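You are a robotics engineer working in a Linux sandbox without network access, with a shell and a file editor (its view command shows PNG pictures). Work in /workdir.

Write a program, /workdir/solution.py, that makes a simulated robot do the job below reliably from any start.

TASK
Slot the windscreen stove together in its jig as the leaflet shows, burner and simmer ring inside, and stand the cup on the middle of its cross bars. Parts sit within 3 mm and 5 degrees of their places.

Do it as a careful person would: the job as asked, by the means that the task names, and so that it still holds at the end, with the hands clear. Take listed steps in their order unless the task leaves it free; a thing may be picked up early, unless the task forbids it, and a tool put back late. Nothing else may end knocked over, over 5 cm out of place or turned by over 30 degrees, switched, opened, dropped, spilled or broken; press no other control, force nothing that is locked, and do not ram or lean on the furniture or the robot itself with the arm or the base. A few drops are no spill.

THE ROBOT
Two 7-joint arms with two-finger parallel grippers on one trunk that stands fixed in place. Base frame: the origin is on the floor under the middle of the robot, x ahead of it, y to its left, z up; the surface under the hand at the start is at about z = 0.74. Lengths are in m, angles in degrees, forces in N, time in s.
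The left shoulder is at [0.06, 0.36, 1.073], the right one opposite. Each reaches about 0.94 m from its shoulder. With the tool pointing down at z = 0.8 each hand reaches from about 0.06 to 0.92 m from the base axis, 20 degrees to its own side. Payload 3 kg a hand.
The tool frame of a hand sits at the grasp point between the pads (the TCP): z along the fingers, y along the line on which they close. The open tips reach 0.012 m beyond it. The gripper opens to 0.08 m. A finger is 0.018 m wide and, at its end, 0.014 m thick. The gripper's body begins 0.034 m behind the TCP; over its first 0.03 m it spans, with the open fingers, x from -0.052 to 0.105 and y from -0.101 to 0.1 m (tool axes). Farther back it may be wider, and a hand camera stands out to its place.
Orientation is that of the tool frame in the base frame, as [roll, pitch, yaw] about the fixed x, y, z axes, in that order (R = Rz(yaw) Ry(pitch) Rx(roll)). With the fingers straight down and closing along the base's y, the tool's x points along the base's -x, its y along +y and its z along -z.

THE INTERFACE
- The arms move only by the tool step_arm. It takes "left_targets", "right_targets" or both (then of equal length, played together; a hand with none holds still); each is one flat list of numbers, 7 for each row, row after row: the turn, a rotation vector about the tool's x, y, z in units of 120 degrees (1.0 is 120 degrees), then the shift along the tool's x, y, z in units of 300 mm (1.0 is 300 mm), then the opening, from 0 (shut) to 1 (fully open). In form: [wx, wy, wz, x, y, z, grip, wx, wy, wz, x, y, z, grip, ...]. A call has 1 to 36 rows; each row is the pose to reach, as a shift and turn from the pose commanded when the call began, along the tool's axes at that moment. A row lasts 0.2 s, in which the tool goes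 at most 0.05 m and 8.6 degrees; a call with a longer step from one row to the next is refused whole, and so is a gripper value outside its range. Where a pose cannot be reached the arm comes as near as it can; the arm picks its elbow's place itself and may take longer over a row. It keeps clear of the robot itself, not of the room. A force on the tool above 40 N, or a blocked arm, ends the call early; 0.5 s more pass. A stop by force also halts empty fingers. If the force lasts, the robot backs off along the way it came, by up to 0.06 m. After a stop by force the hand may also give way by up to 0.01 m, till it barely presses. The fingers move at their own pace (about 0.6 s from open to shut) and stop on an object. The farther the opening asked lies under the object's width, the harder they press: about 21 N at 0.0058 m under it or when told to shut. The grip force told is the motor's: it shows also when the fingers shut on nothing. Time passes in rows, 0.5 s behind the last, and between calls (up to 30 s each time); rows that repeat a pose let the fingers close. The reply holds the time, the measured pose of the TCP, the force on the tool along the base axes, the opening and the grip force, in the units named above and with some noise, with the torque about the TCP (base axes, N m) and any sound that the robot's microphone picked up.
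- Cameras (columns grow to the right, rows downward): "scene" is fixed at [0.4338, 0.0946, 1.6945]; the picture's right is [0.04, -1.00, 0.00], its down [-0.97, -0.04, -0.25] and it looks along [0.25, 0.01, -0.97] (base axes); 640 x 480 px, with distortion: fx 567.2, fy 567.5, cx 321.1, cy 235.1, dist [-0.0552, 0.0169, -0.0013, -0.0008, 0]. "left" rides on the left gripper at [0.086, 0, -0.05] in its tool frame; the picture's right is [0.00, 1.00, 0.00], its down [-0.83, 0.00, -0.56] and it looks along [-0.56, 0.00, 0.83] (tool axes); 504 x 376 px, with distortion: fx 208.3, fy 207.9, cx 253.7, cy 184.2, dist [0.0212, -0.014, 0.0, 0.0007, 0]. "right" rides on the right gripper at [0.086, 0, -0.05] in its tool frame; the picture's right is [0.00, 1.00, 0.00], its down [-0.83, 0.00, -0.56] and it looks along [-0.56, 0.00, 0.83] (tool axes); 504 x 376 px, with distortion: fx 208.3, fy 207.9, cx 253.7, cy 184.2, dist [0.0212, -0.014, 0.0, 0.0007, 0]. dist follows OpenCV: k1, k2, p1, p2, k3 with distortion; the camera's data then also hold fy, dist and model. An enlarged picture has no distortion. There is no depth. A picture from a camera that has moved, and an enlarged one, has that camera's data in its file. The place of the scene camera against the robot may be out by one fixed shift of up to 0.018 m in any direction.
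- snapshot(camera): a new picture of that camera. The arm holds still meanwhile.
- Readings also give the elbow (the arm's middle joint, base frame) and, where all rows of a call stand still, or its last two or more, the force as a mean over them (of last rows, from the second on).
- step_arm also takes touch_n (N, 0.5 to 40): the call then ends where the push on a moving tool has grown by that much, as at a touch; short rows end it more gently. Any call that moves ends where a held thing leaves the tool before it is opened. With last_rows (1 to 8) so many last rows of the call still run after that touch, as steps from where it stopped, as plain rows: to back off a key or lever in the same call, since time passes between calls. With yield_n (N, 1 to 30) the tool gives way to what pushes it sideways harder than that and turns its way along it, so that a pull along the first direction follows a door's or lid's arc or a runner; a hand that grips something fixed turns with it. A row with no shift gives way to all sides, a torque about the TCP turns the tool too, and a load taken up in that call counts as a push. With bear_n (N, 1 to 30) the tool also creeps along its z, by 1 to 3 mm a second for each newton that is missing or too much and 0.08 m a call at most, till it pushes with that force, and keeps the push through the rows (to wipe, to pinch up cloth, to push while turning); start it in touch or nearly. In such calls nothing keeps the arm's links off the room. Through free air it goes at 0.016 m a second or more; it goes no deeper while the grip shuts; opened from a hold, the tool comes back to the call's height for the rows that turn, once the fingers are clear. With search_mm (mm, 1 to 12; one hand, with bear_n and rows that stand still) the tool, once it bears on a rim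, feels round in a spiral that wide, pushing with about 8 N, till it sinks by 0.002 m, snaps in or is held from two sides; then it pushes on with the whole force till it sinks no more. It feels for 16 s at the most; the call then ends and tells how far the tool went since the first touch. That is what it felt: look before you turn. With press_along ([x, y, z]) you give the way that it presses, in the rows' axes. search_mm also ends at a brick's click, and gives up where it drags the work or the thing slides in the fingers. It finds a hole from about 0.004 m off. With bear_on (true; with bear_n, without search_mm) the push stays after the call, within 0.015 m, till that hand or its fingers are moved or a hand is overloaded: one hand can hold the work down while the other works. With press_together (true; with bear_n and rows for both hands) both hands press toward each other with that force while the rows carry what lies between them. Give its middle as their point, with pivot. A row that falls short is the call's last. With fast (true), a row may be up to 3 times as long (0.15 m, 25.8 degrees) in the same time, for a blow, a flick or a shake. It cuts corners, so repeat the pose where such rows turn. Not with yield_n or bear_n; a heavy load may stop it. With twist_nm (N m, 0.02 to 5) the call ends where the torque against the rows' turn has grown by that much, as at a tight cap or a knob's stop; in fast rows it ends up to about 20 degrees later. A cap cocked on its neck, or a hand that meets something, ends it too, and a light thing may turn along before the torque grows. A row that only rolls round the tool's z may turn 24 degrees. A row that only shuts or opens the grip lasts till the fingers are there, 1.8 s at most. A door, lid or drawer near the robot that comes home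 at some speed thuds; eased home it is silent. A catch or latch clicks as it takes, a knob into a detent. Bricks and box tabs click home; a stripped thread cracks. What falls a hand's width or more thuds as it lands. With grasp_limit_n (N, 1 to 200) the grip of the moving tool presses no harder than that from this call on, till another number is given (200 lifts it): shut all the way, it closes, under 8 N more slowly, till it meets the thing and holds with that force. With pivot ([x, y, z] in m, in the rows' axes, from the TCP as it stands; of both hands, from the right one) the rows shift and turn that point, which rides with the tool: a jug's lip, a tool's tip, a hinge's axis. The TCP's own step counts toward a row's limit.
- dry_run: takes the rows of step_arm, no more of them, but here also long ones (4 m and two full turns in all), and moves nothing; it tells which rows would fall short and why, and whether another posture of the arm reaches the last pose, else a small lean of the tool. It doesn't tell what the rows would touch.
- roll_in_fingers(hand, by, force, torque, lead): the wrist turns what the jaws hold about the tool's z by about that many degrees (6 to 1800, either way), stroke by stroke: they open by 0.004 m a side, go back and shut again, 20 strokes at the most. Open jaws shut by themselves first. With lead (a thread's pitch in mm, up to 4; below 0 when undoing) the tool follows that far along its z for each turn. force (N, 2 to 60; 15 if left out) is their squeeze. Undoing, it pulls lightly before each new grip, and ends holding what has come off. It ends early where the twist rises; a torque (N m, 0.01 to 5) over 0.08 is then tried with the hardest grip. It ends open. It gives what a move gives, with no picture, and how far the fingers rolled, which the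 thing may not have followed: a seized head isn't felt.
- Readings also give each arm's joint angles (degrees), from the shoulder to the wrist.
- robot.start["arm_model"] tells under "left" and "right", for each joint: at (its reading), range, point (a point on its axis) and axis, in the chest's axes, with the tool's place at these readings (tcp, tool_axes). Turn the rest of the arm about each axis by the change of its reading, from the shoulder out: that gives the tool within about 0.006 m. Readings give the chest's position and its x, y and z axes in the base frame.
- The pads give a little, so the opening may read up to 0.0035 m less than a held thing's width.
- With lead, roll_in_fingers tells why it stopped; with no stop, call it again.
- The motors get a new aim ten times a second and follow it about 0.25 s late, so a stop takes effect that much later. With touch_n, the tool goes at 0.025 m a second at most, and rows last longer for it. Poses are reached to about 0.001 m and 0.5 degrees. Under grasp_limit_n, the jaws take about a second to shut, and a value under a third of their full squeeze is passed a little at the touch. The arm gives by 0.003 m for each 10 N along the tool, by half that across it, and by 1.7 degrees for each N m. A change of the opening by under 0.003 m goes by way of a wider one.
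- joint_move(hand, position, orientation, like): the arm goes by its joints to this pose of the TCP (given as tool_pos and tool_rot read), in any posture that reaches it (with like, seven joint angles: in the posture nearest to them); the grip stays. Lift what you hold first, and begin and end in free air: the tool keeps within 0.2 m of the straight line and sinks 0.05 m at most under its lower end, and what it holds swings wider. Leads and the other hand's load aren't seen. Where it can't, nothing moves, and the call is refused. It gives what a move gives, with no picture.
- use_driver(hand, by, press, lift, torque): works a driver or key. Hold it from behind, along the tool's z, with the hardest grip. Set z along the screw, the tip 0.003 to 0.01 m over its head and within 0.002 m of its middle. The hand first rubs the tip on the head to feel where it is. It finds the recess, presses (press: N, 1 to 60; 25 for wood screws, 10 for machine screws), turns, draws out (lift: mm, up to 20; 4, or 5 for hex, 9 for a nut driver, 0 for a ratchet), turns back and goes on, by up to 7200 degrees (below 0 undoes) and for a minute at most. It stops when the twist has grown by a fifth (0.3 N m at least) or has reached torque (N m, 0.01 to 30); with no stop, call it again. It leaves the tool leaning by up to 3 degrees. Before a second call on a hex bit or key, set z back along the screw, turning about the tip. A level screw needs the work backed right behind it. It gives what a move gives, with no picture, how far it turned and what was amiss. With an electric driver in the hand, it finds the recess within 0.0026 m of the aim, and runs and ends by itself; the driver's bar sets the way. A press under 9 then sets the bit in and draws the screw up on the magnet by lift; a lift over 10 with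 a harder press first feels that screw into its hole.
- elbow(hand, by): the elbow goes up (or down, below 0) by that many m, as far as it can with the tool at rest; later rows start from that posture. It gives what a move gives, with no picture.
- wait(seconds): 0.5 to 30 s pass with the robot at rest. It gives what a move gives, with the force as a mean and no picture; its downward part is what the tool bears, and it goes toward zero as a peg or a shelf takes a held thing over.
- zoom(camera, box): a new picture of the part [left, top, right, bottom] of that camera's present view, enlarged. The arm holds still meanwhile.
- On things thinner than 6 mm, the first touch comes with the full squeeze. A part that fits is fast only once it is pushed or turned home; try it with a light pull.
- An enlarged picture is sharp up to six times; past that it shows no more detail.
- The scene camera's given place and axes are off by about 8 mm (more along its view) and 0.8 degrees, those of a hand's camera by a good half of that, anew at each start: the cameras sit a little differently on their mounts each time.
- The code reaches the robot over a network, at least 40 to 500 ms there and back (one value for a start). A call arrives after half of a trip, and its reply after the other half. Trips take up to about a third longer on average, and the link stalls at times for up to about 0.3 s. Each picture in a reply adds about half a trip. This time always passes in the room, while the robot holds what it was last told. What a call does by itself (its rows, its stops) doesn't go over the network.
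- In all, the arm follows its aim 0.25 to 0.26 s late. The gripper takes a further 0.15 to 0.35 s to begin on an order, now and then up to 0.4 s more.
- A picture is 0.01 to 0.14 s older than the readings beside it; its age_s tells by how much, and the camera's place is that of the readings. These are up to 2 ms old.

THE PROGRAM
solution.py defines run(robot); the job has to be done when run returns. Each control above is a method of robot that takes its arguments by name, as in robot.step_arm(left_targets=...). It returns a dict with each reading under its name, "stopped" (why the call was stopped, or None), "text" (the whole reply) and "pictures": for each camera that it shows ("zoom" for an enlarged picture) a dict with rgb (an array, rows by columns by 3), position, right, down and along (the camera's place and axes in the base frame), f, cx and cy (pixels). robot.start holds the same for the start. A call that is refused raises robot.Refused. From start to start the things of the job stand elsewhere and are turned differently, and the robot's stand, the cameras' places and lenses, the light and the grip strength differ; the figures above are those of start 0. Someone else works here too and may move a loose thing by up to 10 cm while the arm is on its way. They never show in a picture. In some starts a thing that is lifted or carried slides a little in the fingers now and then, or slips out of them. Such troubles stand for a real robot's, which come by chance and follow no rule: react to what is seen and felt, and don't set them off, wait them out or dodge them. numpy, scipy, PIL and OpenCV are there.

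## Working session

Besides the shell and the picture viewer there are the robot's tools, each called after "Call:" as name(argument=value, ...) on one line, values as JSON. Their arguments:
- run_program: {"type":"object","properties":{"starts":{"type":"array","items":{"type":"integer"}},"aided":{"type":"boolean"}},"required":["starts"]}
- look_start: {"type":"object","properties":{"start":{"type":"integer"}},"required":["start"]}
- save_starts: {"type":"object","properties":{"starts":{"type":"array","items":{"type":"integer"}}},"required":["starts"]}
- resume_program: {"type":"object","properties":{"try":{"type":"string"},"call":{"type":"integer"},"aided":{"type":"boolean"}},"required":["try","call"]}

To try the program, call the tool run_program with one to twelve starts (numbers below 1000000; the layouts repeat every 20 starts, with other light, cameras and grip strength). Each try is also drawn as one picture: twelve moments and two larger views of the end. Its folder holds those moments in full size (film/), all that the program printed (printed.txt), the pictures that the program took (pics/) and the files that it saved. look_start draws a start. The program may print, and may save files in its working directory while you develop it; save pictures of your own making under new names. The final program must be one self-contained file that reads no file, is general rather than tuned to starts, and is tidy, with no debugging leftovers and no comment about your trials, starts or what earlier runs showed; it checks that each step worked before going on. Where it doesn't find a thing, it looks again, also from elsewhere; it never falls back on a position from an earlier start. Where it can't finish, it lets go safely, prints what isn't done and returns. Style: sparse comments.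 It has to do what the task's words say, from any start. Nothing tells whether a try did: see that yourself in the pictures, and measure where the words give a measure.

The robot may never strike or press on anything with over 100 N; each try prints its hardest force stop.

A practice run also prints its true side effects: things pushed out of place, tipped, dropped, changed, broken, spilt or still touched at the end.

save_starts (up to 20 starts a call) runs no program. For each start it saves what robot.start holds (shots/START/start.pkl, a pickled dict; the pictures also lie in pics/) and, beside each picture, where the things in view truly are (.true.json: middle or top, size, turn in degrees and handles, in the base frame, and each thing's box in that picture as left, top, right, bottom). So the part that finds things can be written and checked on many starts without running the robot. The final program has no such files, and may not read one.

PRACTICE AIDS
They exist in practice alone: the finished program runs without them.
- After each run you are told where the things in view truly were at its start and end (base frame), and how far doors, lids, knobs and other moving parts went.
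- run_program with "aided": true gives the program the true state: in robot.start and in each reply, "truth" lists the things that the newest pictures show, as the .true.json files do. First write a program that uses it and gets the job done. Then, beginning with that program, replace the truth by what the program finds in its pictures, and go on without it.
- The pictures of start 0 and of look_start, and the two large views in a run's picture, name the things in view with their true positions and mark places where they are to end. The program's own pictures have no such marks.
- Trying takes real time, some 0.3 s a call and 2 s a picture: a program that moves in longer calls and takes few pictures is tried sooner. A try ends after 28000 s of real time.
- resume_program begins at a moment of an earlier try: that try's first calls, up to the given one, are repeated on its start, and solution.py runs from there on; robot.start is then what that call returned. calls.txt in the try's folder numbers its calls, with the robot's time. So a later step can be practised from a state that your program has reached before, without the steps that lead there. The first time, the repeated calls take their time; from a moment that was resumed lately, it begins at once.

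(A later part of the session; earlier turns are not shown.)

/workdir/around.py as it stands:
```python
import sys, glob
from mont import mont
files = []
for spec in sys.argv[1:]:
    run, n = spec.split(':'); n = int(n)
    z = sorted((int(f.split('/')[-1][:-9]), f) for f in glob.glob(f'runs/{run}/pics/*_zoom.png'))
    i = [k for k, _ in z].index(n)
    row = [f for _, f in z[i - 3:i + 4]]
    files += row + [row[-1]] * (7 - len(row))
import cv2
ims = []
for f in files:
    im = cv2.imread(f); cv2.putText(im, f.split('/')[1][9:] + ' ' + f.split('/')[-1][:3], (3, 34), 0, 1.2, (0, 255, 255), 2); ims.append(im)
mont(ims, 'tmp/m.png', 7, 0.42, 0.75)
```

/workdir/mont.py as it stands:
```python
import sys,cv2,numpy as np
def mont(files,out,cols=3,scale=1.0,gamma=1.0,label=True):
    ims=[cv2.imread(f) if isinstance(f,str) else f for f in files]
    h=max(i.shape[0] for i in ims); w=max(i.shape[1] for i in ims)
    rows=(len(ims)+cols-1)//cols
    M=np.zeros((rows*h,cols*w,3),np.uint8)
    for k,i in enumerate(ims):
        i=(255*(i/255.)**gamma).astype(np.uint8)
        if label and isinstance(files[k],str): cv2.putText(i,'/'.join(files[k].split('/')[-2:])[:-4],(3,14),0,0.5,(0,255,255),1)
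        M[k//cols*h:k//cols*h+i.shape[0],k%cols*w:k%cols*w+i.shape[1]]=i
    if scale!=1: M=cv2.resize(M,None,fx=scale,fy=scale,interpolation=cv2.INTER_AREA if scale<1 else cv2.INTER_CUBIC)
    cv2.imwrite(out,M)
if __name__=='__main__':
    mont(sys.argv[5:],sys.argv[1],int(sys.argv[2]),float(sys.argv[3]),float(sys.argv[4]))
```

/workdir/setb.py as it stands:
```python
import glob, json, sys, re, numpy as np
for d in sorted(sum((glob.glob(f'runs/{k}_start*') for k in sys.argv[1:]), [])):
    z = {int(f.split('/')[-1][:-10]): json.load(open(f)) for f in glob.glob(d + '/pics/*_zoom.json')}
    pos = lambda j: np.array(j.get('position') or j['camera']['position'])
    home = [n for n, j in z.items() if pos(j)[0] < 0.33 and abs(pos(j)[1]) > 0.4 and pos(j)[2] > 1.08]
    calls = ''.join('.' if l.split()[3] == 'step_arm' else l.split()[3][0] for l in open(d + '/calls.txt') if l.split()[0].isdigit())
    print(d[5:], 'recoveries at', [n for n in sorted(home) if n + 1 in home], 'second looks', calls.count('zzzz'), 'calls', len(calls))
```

```bash
cd /workdir && cmp solution.py good_v6.py && python3 setb.py 043; cat runs/043_start*/printed.txt | head
```

```text
043_start116 recoveries at [] second looks 0 calls 256
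043_start117 recoveries at [] second looks 0 calls 253
043_start118 recoveries at [] second looks 0 calls 260
043_start119 recoveries at [] second looks 0 calls 255
043_start120 recoveries at [193] second looks 0 calls 279
043_start121 recoveries at [] second looks 0 calls 296
043_start122 recoveries at [] second looks 0 calls 294
043_start123 recoveries at [] second looks 0 calls 245
043_start124 recoveries at [] second looks 0 calls 253
043_start125 recoveries at [] second looks 0 calls 242
043_start126 recoveries at [] second looks 0 calls 260
043_start127 recoveries at [] second looks 0 calls 253
```

View /workdir/runs/043_start122/film.png

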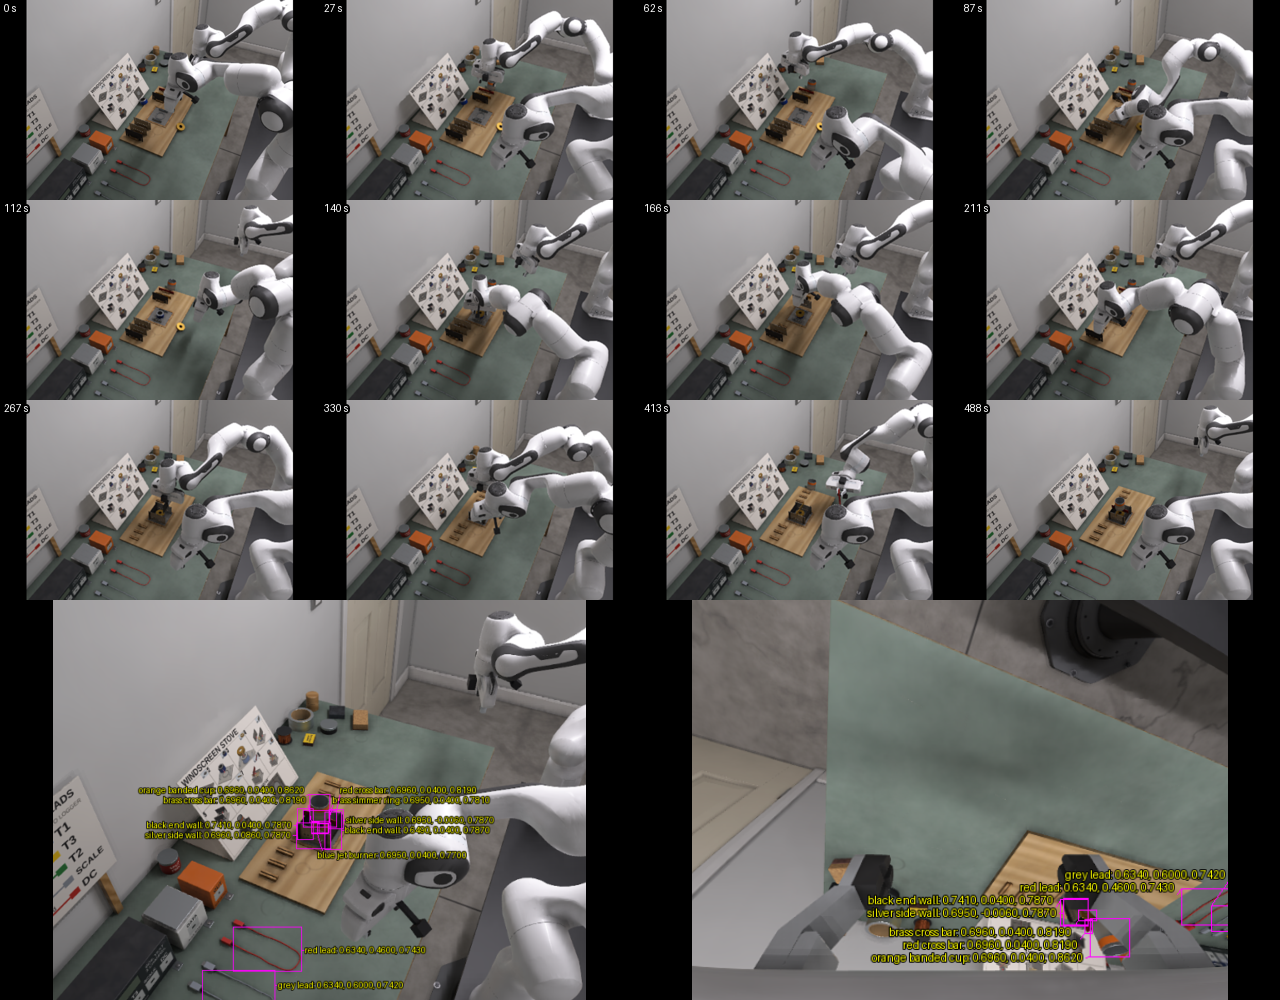

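```bash
cd /workdir && python3 around.py 043_start120:193; awk '$1>=160 && $1<=200' runs/043_start120/calls.txt | cut -c1-60 | tr '\n' ';'
```

```text
160 250.2 s step_arm;161 251.0 s step_arm;162 253.9 s step_arm;163 254.1 s zoom;164 254.2 s zoom;165 257.6 s step_arm;166 257.7 s zoom;167 261.2 s step_arm;168 261.3 s zoom;169 266.4 s step_arm;170 269.8 s step_arm;171 269.9 s zoom;172 273.4 s step_arm;173 273.5 s zoom;174 277.9 s dry_run;175 281.7 s step_arm;176 281.9 s zoom;177 285.3 s step_arm;178 286.7 s step_arm;179 288.3 s step_arm;180 288.5 s dry_run;181 292.7 s step_arm;182 292.8 s dry_run;183 295.3 s step_arm;184 295.4 s zoom;185 295.6 s zoom;186 297.1 s step_arm;187 298.2 s step_arm;188 299.2 s step_arm;189 306.0 s step_arm;190 307.0 s step_arm;191 308.1 s step_arm;192 309.1 s step_arm;193 310.3 s step_arm;194 311.9 s step_arm;195 313.6 s step_arm;196 313.7 s zoom;197 313.9 s zoom;198 316.6 s step_arm;199 316.7 s zoom;200 320.0 s step_arm;
```

View /workdir/tmp/m.png

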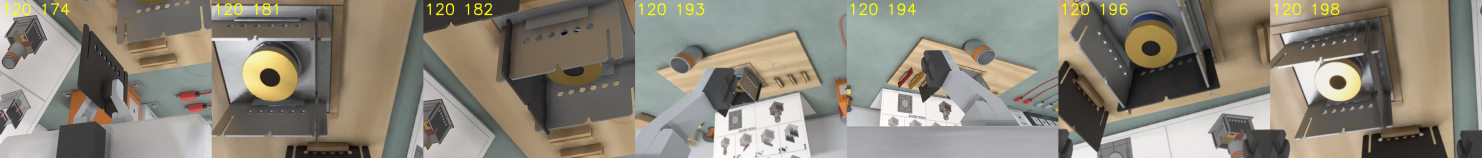

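Call:
run_program(starts=[128,129,130,131,132,133,134,135])

```text
start 128: the program ran to its end; ended at 408 s after 277 calls; force stops 0; side effects: none; picture: runs/044_start128/film.png
truly, at the start (base frame, m): blue jet burner middle [0.768, -0.041, 0.767], turned 122.0 degrees; brass simmer ring middle [0.52, -0.119, 0.758], turned 103.0 degrees; silver side wall middle [0.705, 0.061, 0.784], turned 0.0 degrees; silver side wall middle [0.705, 0.111, 0.784], turned 0.0 degrees; black end wall middle [0.705, 0.159, 0.784], turned 0.0 degrees; black end wall middle [0.705, -0.181, 0.784], turned 0.0 degrees; brass cross bar middle [0.705, -0.23, 0.764], turned 0.0 degrees; red cross bar middle [0.705, -0.28, 0.764], turned 0.0 degrees; orange banded cup middle [0.598, 0.127, 0.783], turned 95.0 degrees; stove floor plate middle [0.645, -0.06, 0.76], turned -90.0 degrees; slot stove project board middle [0.645, -0.06, 0.752], turned -90.0 degrees; red lead middle [0.584, 0.36, 0.743]; red plug middle [0.702, 0.33, 0.746], turned -90.0 degrees; windscreen stove leaflet middle [0.925, -0.132, 0.873], turned -88.0 degrees; red plug middle [0.702, 0.39, 0.746], turned -90.0 degrees; grey plug middle [0.701, 0.47, 0.745], turned -90.0 degrees
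truly, at the end (base frame, m): blue jet burner middle [0.646, -0.059, 0.77], turned 145.0 degrees; brass simmer ring middle [0.645, -0.059, 0.781], turned 115.0 degrees; silver side wall middle [0.645, -0.106, 0.787], turned 0.0 degrees; silver side wall middle [0.644, -0.014, 0.787], turned 0.0 degrees; black end wall middle [0.599, -0.06, 0.787], turned -90.0 degrees; black end wall middle [0.691, -0.06, 0.787], turned 90.0 degrees; brass cross bar middle [0.644, -0.06, 0.819], turned 90.0 degrees; red cross bar middle [0.644, -0.06, 0.819], turned 0.0 degrees; orange banded cup middle [0.644, -0.06, 0.862], turned 62.0 degrees; grey lead middle [0.584, 0.5, 0.742]; red lead middle [0.584, 0.36, 0.743]

start 129: the program ran to its end; ended at 389 s after 264 calls; force stops 0; side effects: none; picture: runs/044_start129/film.png
truly, at the start (base frame, m): blue jet burner middle [0.775, 0.012, 0.767], turned -89.0 degrees; brass simmer ring middle [0.576, 0.413, 0.748], turned 129.0 degrees; silver side wall middle [0.705, 0.161, 0.784], turned 0.0 degrees; silver side wall middle [0.705, 0.211, 0.784], turned 0.0 degrees; black end wall middle [0.705, 0.259, 0.784], turned 0.0 degrees; black end wall middle [0.705, -0.081, 0.784], turned 0.0 degrees; brass cross bar middle [0.705, -0.13, 0.764], turned 0.0 degrees; red cross bar middle [0.705, -0.18, 0.764], turned 0.0 degrees; orange banded cup middle [0.475, -0.008, 0.771], turned 49.0 degrees; stove floor plate middle [0.645, 0.04, 0.76], turned -90.0 degrees; slot stove project board middle [0.645, 0.04, 0.752], turned -90.0 degrees; red lead middle [0.584, 0.46, 0.743]; red plug middle [0.702, 0.43, 0.746], turned -90.0 degrees; yellow match box middle [0.895, -0.375, 0.748], turned -75.0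 degrees; tin of stove black middle [0.86, -0.475, 0.755], turned -71.0 degrees
truly, at the end (base frame, m): blue jet burner middle [0.645, 0.04, 0.77], turned -116.0 degrees; brass simmer ring middle [0.646, 0.039, 0.781], turned 145.0 degrees; silver side wall middle [0.645, -0.006, 0.787], turned 0.0 degrees; silver side wall middle [0.645, 0.086, 0.787], turned 0.0 degrees; black end wall middle [0.691, 0.041, 0.787], turned -90.0 degrees; black end wall middle [0.599, 0.04, 0.787], turned 90.0 degrees; brass cross bar middle [0.645, 0.04, 0.819], turned 90.0 degrees; red cross bar middle [0.645, 0.041, 0.819], turned 0.0 degrees; orange banded cup middle [0.646, 0.039, 0.862], turned 72.0 degrees; red lead middle [0.584, 0.46, 0.743]; grey lead middle [0.584, 0.6, 0.742]

start 130: the program ran to its end; ended at 674 s after 401 calls; force stops 0; side effects: none; picture: runs/044_start130/film.png
truly, at the start (base frame, m): blue jet burner middle [0.525, 0.116, 0.767], turned 150.0 degrees; brass simmer ring middle [0.55, 0.293, 0.758], turned -77.0 degrees; silver side wall middle [0.705, 0.161, 0.784], turned 0.0 degrees; silver side wall middle [0.705, 0.211, 0.784], turned 0.0 degrees; black end wall middle [0.705, 0.259, 0.784], turned 0.0 degrees; black end wall middle [0.705, -0.081, 0.784], turned 0.0 degrees; brass cross bar middle [0.705, -0.13, 0.764], turned 0.0 degrees; red cross bar middle [0.705, -0.18, 0.764], turned 0.0 degrees; orange banded cup middle [0.526, -0.116, 0.783], turned -115.0 degrees; stove floor plate middle [0.645, 0.04, 0.76], turned -90.0 degrees; slot stove project board middle [0.645, 0.04, 0.752], turned -90.0 degrees; red lead middle [0.584, 0.46, 0.743]; red plug middle [0.702, 0.43, 0.746], turned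 -90.0 degrees; red plug middle [0.702, 0.49, 0.746], turned -90.0 degrees
truly, at the end (base frame, m): blue jet burner middle [0.645, 0.041, 0.77], turned 116.0 degrees; brass simmer ring middle [0.645, 0.041, 0.781], turned -104.0 degrees; silver side wall middle [0.645, -0.006, 0.787], turned 0.0 degrees; silver side wall middle [0.645, 0.087, 0.787], turned 0.0 degrees; black end wall middle [0.691, 0.04, 0.787], turned -90.0 degrees; black end wall middle [0.599, 0.041, 0.787], turned 90.0 degrees; brass cross bar middle [0.645, 0.04, 0.819], turned 90.0 degrees; red cross bar middle [0.644, 0.04, 0.819], turned 0.0 degrees; orange banded cup middle [0.646, 0.04, 0.862], turned -99.0 degrees; red lead middle [0.584, 0.46, 0.743]; grey lead middle [0.584, 0.6, 0.742]

start 131: the program ran to its end; ended at 490 s after 258 calls; force stops 0; side effects: none; picture: runs/044_start131/film.png
truly, at the start (base frame, m): blue jet burner middle [0.79, 0.264, 0.763], turned 82.0 degrees; brass simmer ring middle [0.648, 0.269, 0.753], turned -19.0 degrees; silver side wall middle [0.755, 0.111, 0.784], turned 0.0 degrees; silver side wall middle [0.755, 0.161, 0.784], turned 0.0 degrees; black end wall middle [0.755, 0.209, 0.784], turned 0.0 degrees; black end wall middle [0.755, -0.131, 0.784], turned 0.0 degrees; brass cross bar middle [0.755, -0.18, 0.764], turned 0.0 degrees; red cross bar middle [0.755, -0.23, 0.764], turned 0.0 degrees; orange banded cup middle [0.633, 0.104, 0.783], turned 20.0 degrees; stove floor plate middle [0.695, -0.01, 0.76], turned -90.0 degrees; slot stove project board middle [0.695, -0.01, 0.752], turned -90.0 degrees; red lead middle [0.634, 0.41, 0.743]; red plug middle [0.752, 0.38, 0.746], turned -90.0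 degrees; grey lead middle [0.634, 0.55, 0.742]
truly, at the end (base frame, m): blue jet burner middle [0.695, -0.011, 0.77], turned 58.0 degrees; brass simmer ring middle [0.695, -0.01, 0.781], turned -32.0 degrees; silver side wall middle [0.696, -0.056, 0.787], turned 0.0 degrees; silver side wall middle [0.695, 0.036, 0.787], turned 0.0 degrees; black end wall middle [0.649, -0.01, 0.787], turned -90.0 degrees; black end wall middle [0.741, -0.01, 0.787], turned 90.0 degrees; brass cross bar middle [0.695, -0.01, 0.819], turned 90.0 degrees; red cross bar middle [0.695, -0.01, 0.819], turned 0.0 degrees; orange banded cup middle [0.695, -0.011, 0.862], turned 25.0 degrees; red lead middle [0.634, 0.41, 0.743]; grey lead middle [0.634, 0.55, 0.742]

start 132: the program ran to its end; ended at 476 s after 275 calls; force stops 0; side effects: none; picture: runs/044_start132/film.png
truly, at the start (base frame, m): blue jet burner middle [0.526, 0.277, 0.767], turned -6.0 degrees; brass simmer ring middle [0.53, 0.016, 0.758], turned 92.0 degrees; silver side wall middle [0.705, 0.211, 0.784], turned 0.0 degrees; silver side wall middle [0.705, 0.261, 0.784], turned 0.0 degrees; black end wall middle [0.705, 0.309, 0.784], turned 0.0 degrees; black end wall middle [0.705, -0.031, 0.784], turned 0.0 degrees; brass cross bar middle [0.705, -0.08, 0.764], turned 0.0 degrees; red cross bar middle [0.705, -0.13, 0.764], turned 0.0 degrees; orange banded cup middle [0.65, -0.196, 0.777], turned -27.0 degrees; stove floor plate middle [0.645, 0.09, 0.76], turned -90.0 degrees; red lead middle [0.584, 0.51, 0.743]; slot stove project board middle [0.645, 0.09, 0.752], turned -90.0 degrees; windscreen stove leaflet middle [0.919, 0.041, 0.873], turned -91.0 degrees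; red plug middle [0.702, 0.48, 0.746], turned -90.0 degrees
truly, at the end (base frame, m): blue jet burner middle [0.645, 0.09, 0.77], turned -26.0 degrees; brass simmer ring middle [0.645, 0.09, 0.781], turned 131.0 degrees; silver side wall middle [0.645, 0.045, 0.787], turned 0.0 degrees; silver side wall middle [0.645, 0.137, 0.787], turned 0.0 degrees; black end wall middle [0.691, 0.09, 0.787], turned -90.0 degrees; black end wall middle [0.599, 0.09, 0.787], turned 90.0 degrees; brass cross bar middle [0.645, 0.091, 0.819], turned 90.0 degrees; red cross bar middle [0.645, 0.091, 0.819], turned -180.0 degrees; orange banded cup middle [0.645, 0.091, 0.862], turned -30.0 degrees; red lead middle [0.584, 0.51, 0.743]; grey lead middle [0.584, 0.65, 0.742]

start 133: the program ran to its end; ended at 449 s after 270 calls; force stops 0; side effects: none; picture: runs/044_start133/film.png
truly, at the start (base frame, m): blue jet burner middle [0.478, 0.018, 0.755], turned 46.0 degrees; brass simmer ring middle [0.699, 0.298, 0.746], turned 113.0 degrees; silver side wall middle [0.705, 0.111, 0.784], turned 0.0 degrees; silver side wall middle [0.705, 0.161, 0.784], turned 0.0 degrees; black end wall middle [0.705, 0.209, 0.784], turned 0.0 degrees; black end wall middle [0.705, -0.131, 0.784], turned 0.0 degrees; brass cross bar middle [0.705, -0.18, 0.764], turned 0.0 degrees; red cross bar middle [0.705, -0.23, 0.764], turned 0.0 degrees; orange banded cup middle [0.541, -0.186, 0.783], turned 89.0 degrees; red lead middle [0.584, 0.41, 0.743]; red plug middle [0.702, 0.38, 0.746], turned -90.0 degrees; stove floor plate middle [0.645, -0.01, 0.76], turned -90.0 degrees; slot stove project board middle [0.645, -0.01, 0.752], turned -90.0 degrees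; red plug middle [0.702, 0.44, 0.746], turned -90.0 degrees; grey lead middle [0.584, 0.55, 0.742]; grey plug middle [0.701, 0.52, 0.745], turned -90.0 degrees
truly, at the end (base frame, m): blue jet burner middle [0.645, -0.01, 0.77], turned -9.0 degrees; brass simmer ring middle [0.645, -0.01, 0.781], turned 155.0 degrees; silver side wall middle [0.645, -0.056, 0.787], turned 0.0 degrees; silver side wall middle [0.644, 0.036, 0.787], turned 0.0 degrees; black end wall middle [0.599, -0.01, 0.787], turned -90.0 degrees; black end wall middle [0.691, -0.009, 0.787], turned 90.0 degrees; brass cross bar middle [0.644, -0.01, 0.819], turned 90.0 degrees; red cross bar middle [0.645, -0.01, 0.819], turned 0.0 degrees; orange banded cup middle [0.645, -0.009, 0.862], turned 99.0 degrees; red lead middle [0.584, 0.41, 0.743]; grey lead middle [0.584, 0.55, 0.742]

start 134: the program ran to its end; ended at 487 s after 282 calls; force stops 0; side effects: none; picture: runs/044_start134/film.png
truly, at the start (base frame, m): blue jet burner middle [0.567, 0.062, 0.755], turned 54.0 degrees; brass simmer ring middle [0.667, 0.052, 0.758], turned -95.0 degrees; silver side wall middle [0.805, 0.061, 0.784], turned 0.0 degrees; silver side wall middle [0.805, 0.111, 0.784], turned 0.0 degrees; black end wall middle [0.805, 0.159, 0.784], turned 0.0 degrees; black end wall middle [0.805, -0.181, 0.784], turned 0.0 degrees; brass cross bar middle [0.805, -0.23, 0.764], turned 0.0 degrees; red cross bar middle [0.805, -0.28, 0.764], turned 0.0 degrees; orange banded cup middle [0.686, -0.22, 0.783], turned 126.0 degrees; red lead middle [0.684, 0.36, 0.743]; red plug middle [0.802, 0.33, 0.746], turned -90.0 degrees; stove floor plate middle [0.745, -0.06, 0.76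], turned -90.0 degrees; slot stove project board middle [0.745, -0.06, 0.752], turned -90.0 degrees; red plug middle [0.802, 0.39, 0.746], turned -90.0 degrees; grey lead middle [0.684, 0.5, 0.742]; grey plug middle [0.801, 0.47, 0.745], turned -90.0 degrees
truly, at the end (base frame, m): blue jet burner middle [0.746, -0.06, 0.77], turned 89.0 degrees; brass simmer ring middle [0.746, -0.06, 0.781], turned -56.0 degrees; silver side wall middle [0.744, -0.106, 0.787], turned 0.0 degrees; silver side wall middle [0.744, -0.014, 0.787], turned 0.0 degrees; black end wall middle [0.698, -0.06, 0.787], turned -90.0 degrees; black end wall middle [0.791, -0.06, 0.787], turned 90.0 degrees; brass cross bar middle [0.744, -0.06, 0.819], turned 90.0 degrees; red cross bar middle [0.744, -0.06, 0.819], turned 0.0 degrees; orange banded cup middle [0.745, -0.059, 0.862], turned 105.0 degrees

start 135: the program ran to its end; ended at 587 s after 342 calls; force stops 0; side effects: none; picture: runs/044_start135/film.png
truly, at the start (base frame, m): blue jet burner middle [0.696, 0.241, 0.755], turned -19.0 degrees; brass simmer ring middle [0.613, 0.076, 0.758], turned 151.0 degrees; silver side wall middle [0.805, 0.061, 0.784], turned 0.0 degrees; silver side wall middle [0.805, 0.111, 0.784], turned 0.0 degrees; black end wall middle [0.805, 0.159, 0.784], turned 0.0 degrees; black end wall middle [0.805, -0.181, 0.784], turned 0.0 degrees; brass cross bar middle [0.805, -0.23, 0.764], turned 0.0 degrees; red cross bar middle [0.805, -0.28, 0.764], turned 0.0 degrees; orange banded cup middle [0.699, -0.198, 0.783], turned -172.0 degrees; red lead middle [0.684, 0.36, 0.743]; red plug middle [0.802, 0.33, 0.746], turned -90.0 degrees; stove floor plate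 middle [0.745, -0.06, 0.76], turned -90.0 degrees; red plug middle [0.802, 0.39, 0.746], turned -90.0 degrees; slot stove project board middle [0.745, -0.06, 0.752], turned -90.0 degrees; grey lead middle [0.684, 0.5, 0.742]; grey plug middle [0.801, 0.47, 0.745], turned -90.0 degrees
truly, at the end (base frame, m): blue jet burner middle [0.746, -0.06, 0.77], turned -33.0 degrees; brass simmer ring middle [0.745, -0.059, 0.781], turned 142.0 degrees; silver side wall middle [0.745, -0.106, 0.787], turned 0.0 degrees; silver side wall middle [0.745, -0.014, 0.787], turned 0.0 degrees; black end wall middle [0.699, -0.06, 0.787], turned -90.0 degrees; black end wall middle [0.791, -0.059, 0.787], turned 90.0 degrees; brass cross bar middle [0.745, -0.059, 0.819], turned 90.0 degrees; red cross bar middle [0.745, -0.059, 0.819], turned 0.0 degrees; orange banded cup middle [0.745, -0.06, 0.862], turned 162.0 degrees
```

```bash
cd /workdir && cmp solution.py good_v6.py && python3 setb.py 044 | tee tmp/sb.txt; cat runs/044_start*/printed.txt | head; python3 around.py $(python3 - <<'E'
import re
for l in open('tmp/sb.txt'):
    r=l.split()[0]
    for n in re.findall(r'\d+', l[l.index('['):l.index(']')]): print(f'{r}:{n}', end=' ')
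E
)
```

```text
044_start128 recoveries at [280] second looks 0 calls 277
044_start129 recoveries at [] second looks 1 calls 264
044_start130 recoveries at [54, 215, 357] second looks 4 calls 401
044_start131 recoveries at [261] second looks 0 calls 258
044_start132 recoveries at [143] second looks 0 calls 275
044_start133 recoveries at [268] second looks 0 calls 270
044_start134 recoveries at [281] second looks 0 calls 282
044_start135 recoveries at [53, 277, 328] second looks 1 calls 342
```

View /workdir/tmp/m.png

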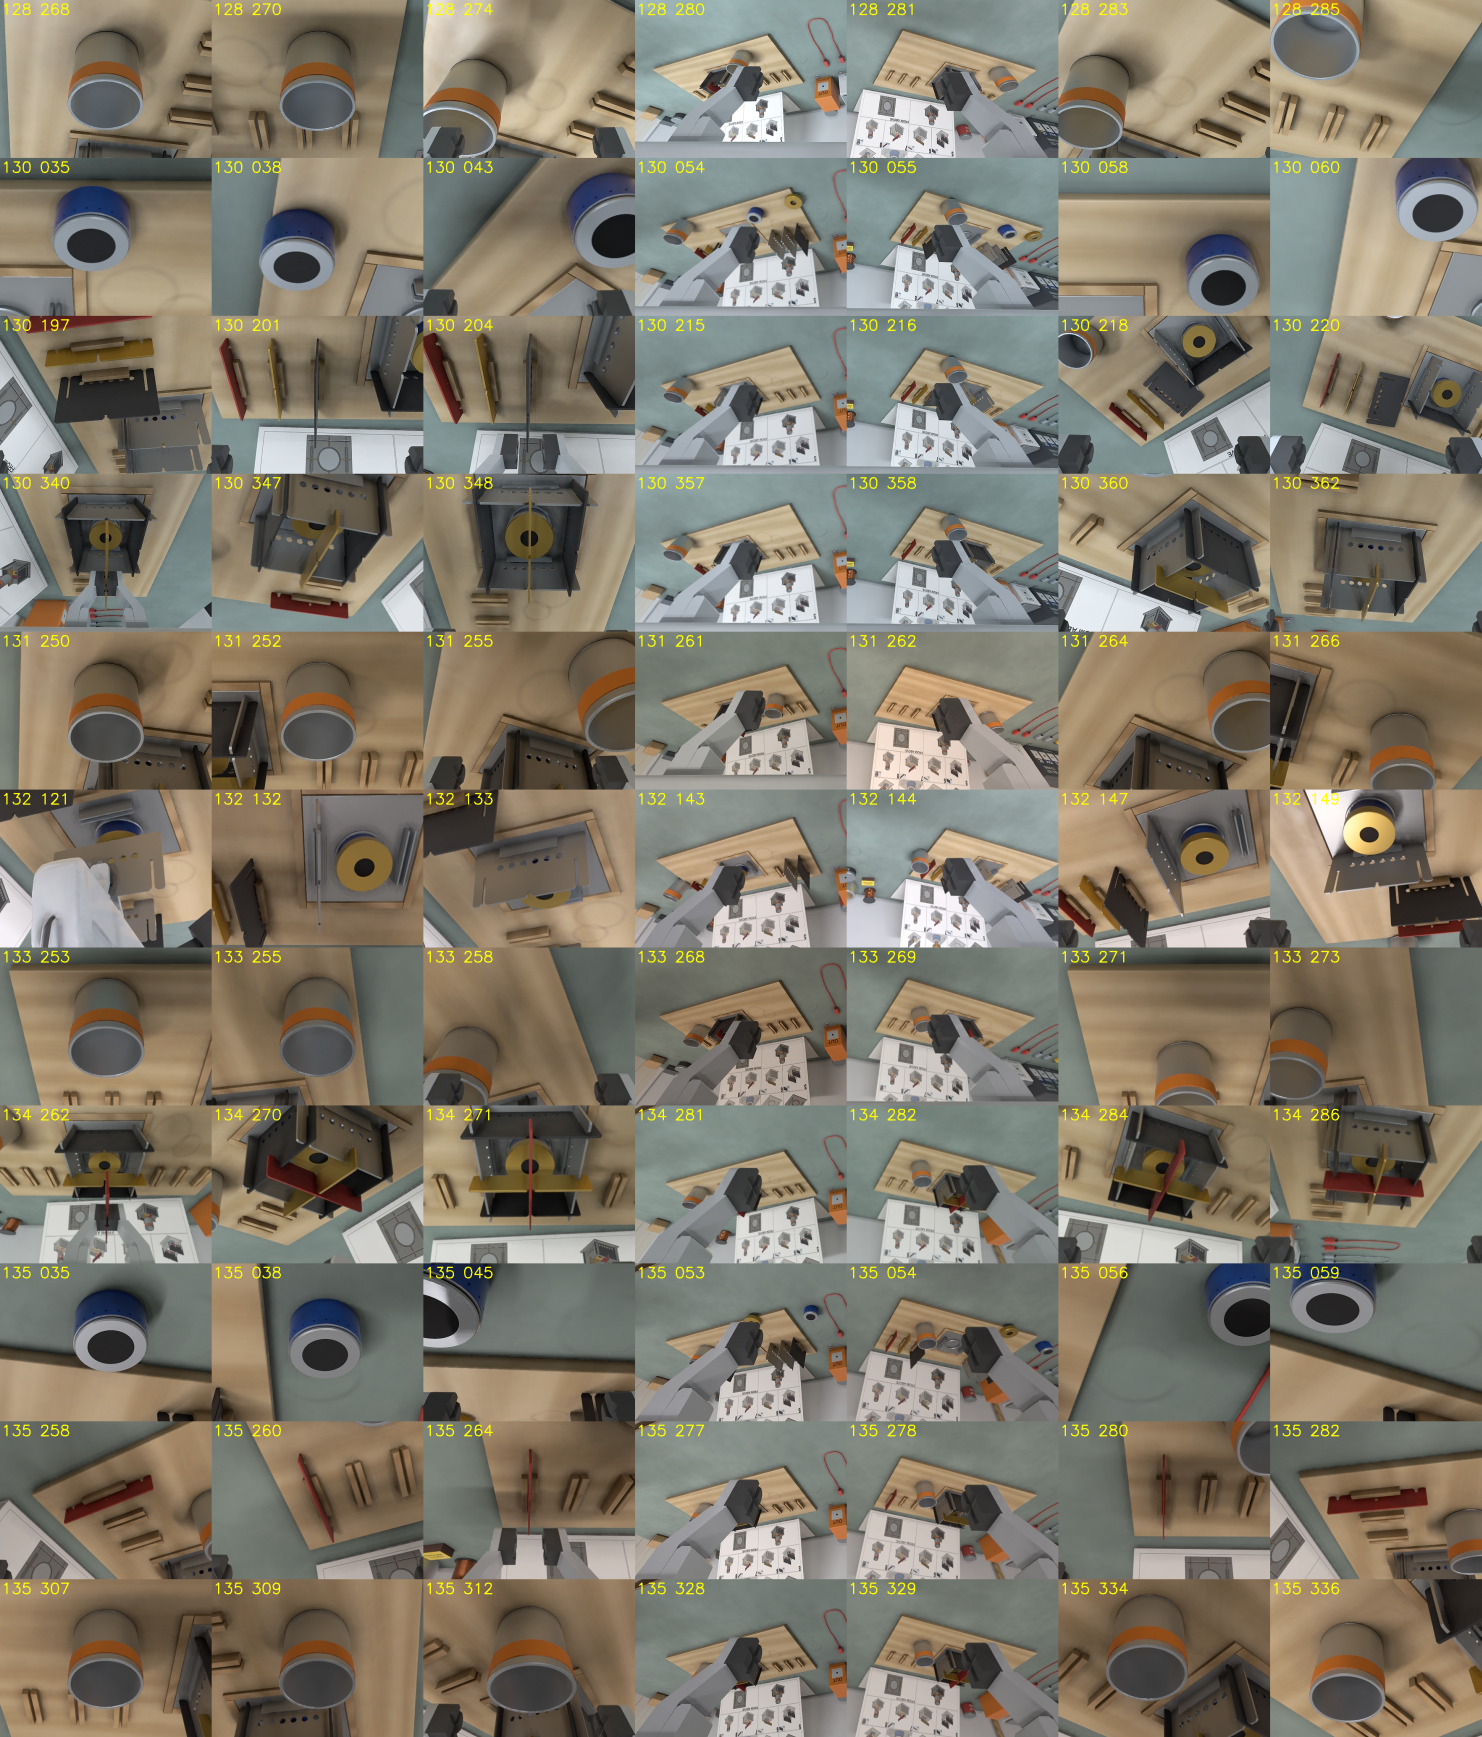

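```bash
cd /workdir && awk '$1>=240 && $1<=318 {printf "%s %s %s; ", $1,$2,substr($4,1,4)}' runs/044_start135/calls.txt; echo; ls -la solution.py; python3 -c "import ast;ast.parse(open('solution.py').read())" && grep -c "dev shim" solution.py
```

```text
240 427.9 zoom; 241 431.2 step; 242 431.4 zoom; 243 435.1 step; 244 435.3 zoom; 245 436.9 dry_; 246 440.9 step; 247 442.2 step; 248 442.4 zoom; 249 445.9 step; 250 447.4 step; 251 449.2 step; 252 449.5 dry_; 253 452.7 step; 254 452.9 dry_; 255 455.8 step; 256 456.0 zoom; 257 456.3 zoom; 258 458.0 step; 259 459.1 step; 260 464.2 step; 261 465.9 step; 262 467.6 step; 263 469.5 step; 264 469.7 zoom; 265 470.1 zoom; 266 472.2 step; 267 472.5 zoom; 268 475.9 step; 269 476.1 zoom; 270 476.9 dry_; 271 479.0 step; 272 479.2 zoom; 273 482.7 step; 274 483.9 step; 275 485.9 step; 276 487.6 step; 277 488.1 dry_; 278 490.2 step; 279 491.3 step; 280 493.4 step; 281 494.4 step; 282 497.3 step; 283 498.8 step; 284 501.0 step; 285 501.9 step; 286 505.0 step; 287 505.2 zoom; 288 505.6 zoom; 289 506.0 snap; 290 506.4 snap; 291 506.7 snap; 292 509.6 step; 293 509.9 zoom; 294 513.3 step; 295 513.5 zoom; 296 517.4 step; 297 517.6 zoom; 298 521.0 step; 299 521.2 zoom; 300 524.2 step; 301 524.4 zoom; 302 527.9 step; 303 528.1 zoom; 304 530.9 step; 305 531.1 zoom; 306 534.7 step; 307 535.0 zoom; 308 537.1 step; 309 537.4 zoom; 310 540.8 step; 311 541.0 zoom; 312 541.7 dry_; 313 545.3 step; 314 545.6 zoom; 315 549.0 step; 316 551.1 step; 317 552.8 step; 318 553.3 dry_; 
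-rw-r--r-- 1 agent agent 89378 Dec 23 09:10 solution.py
0
```

View /workdir/runs/044_start135/film.png

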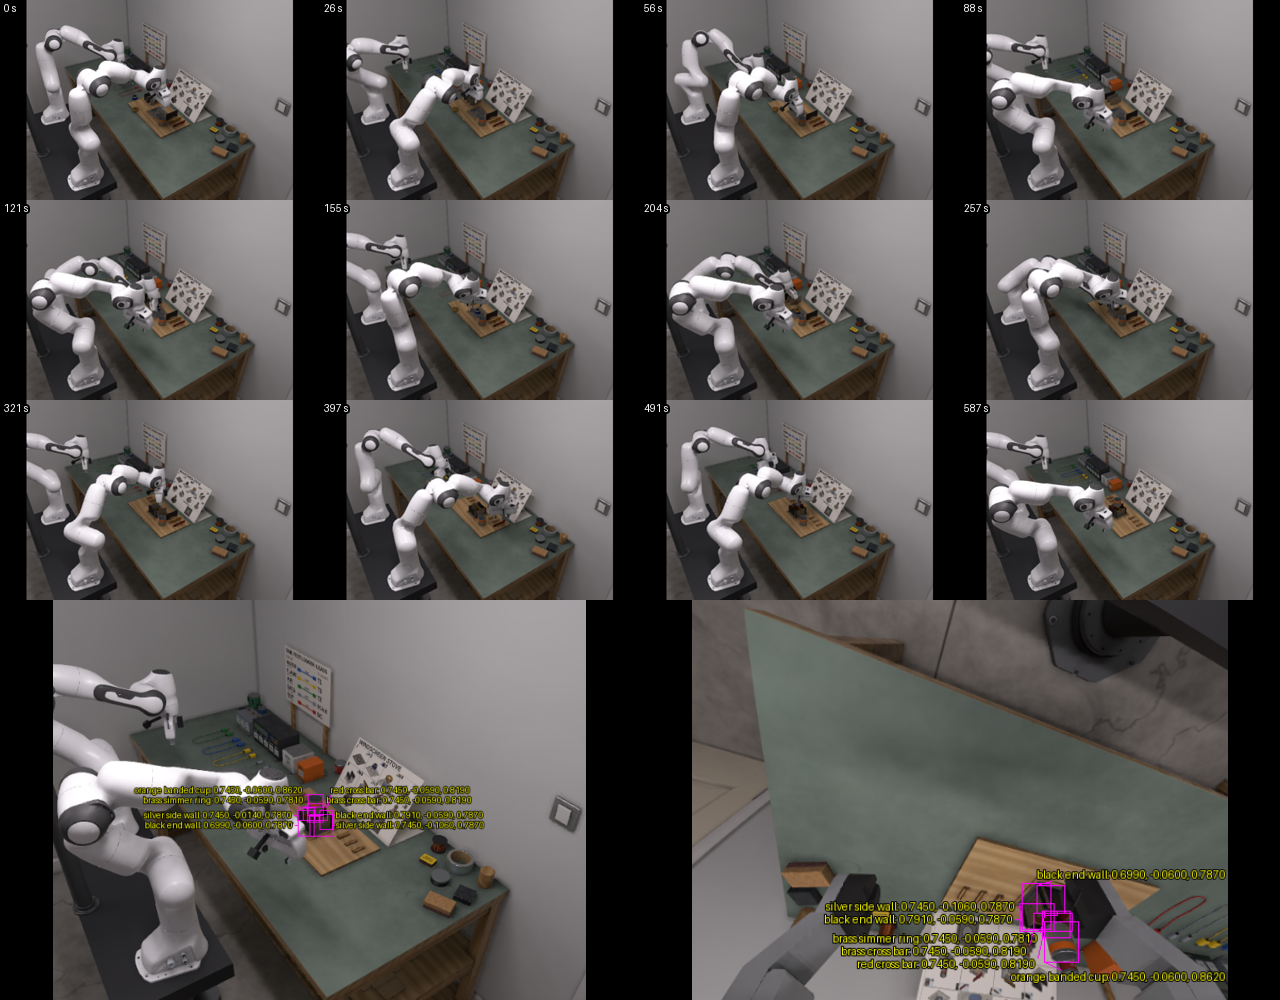

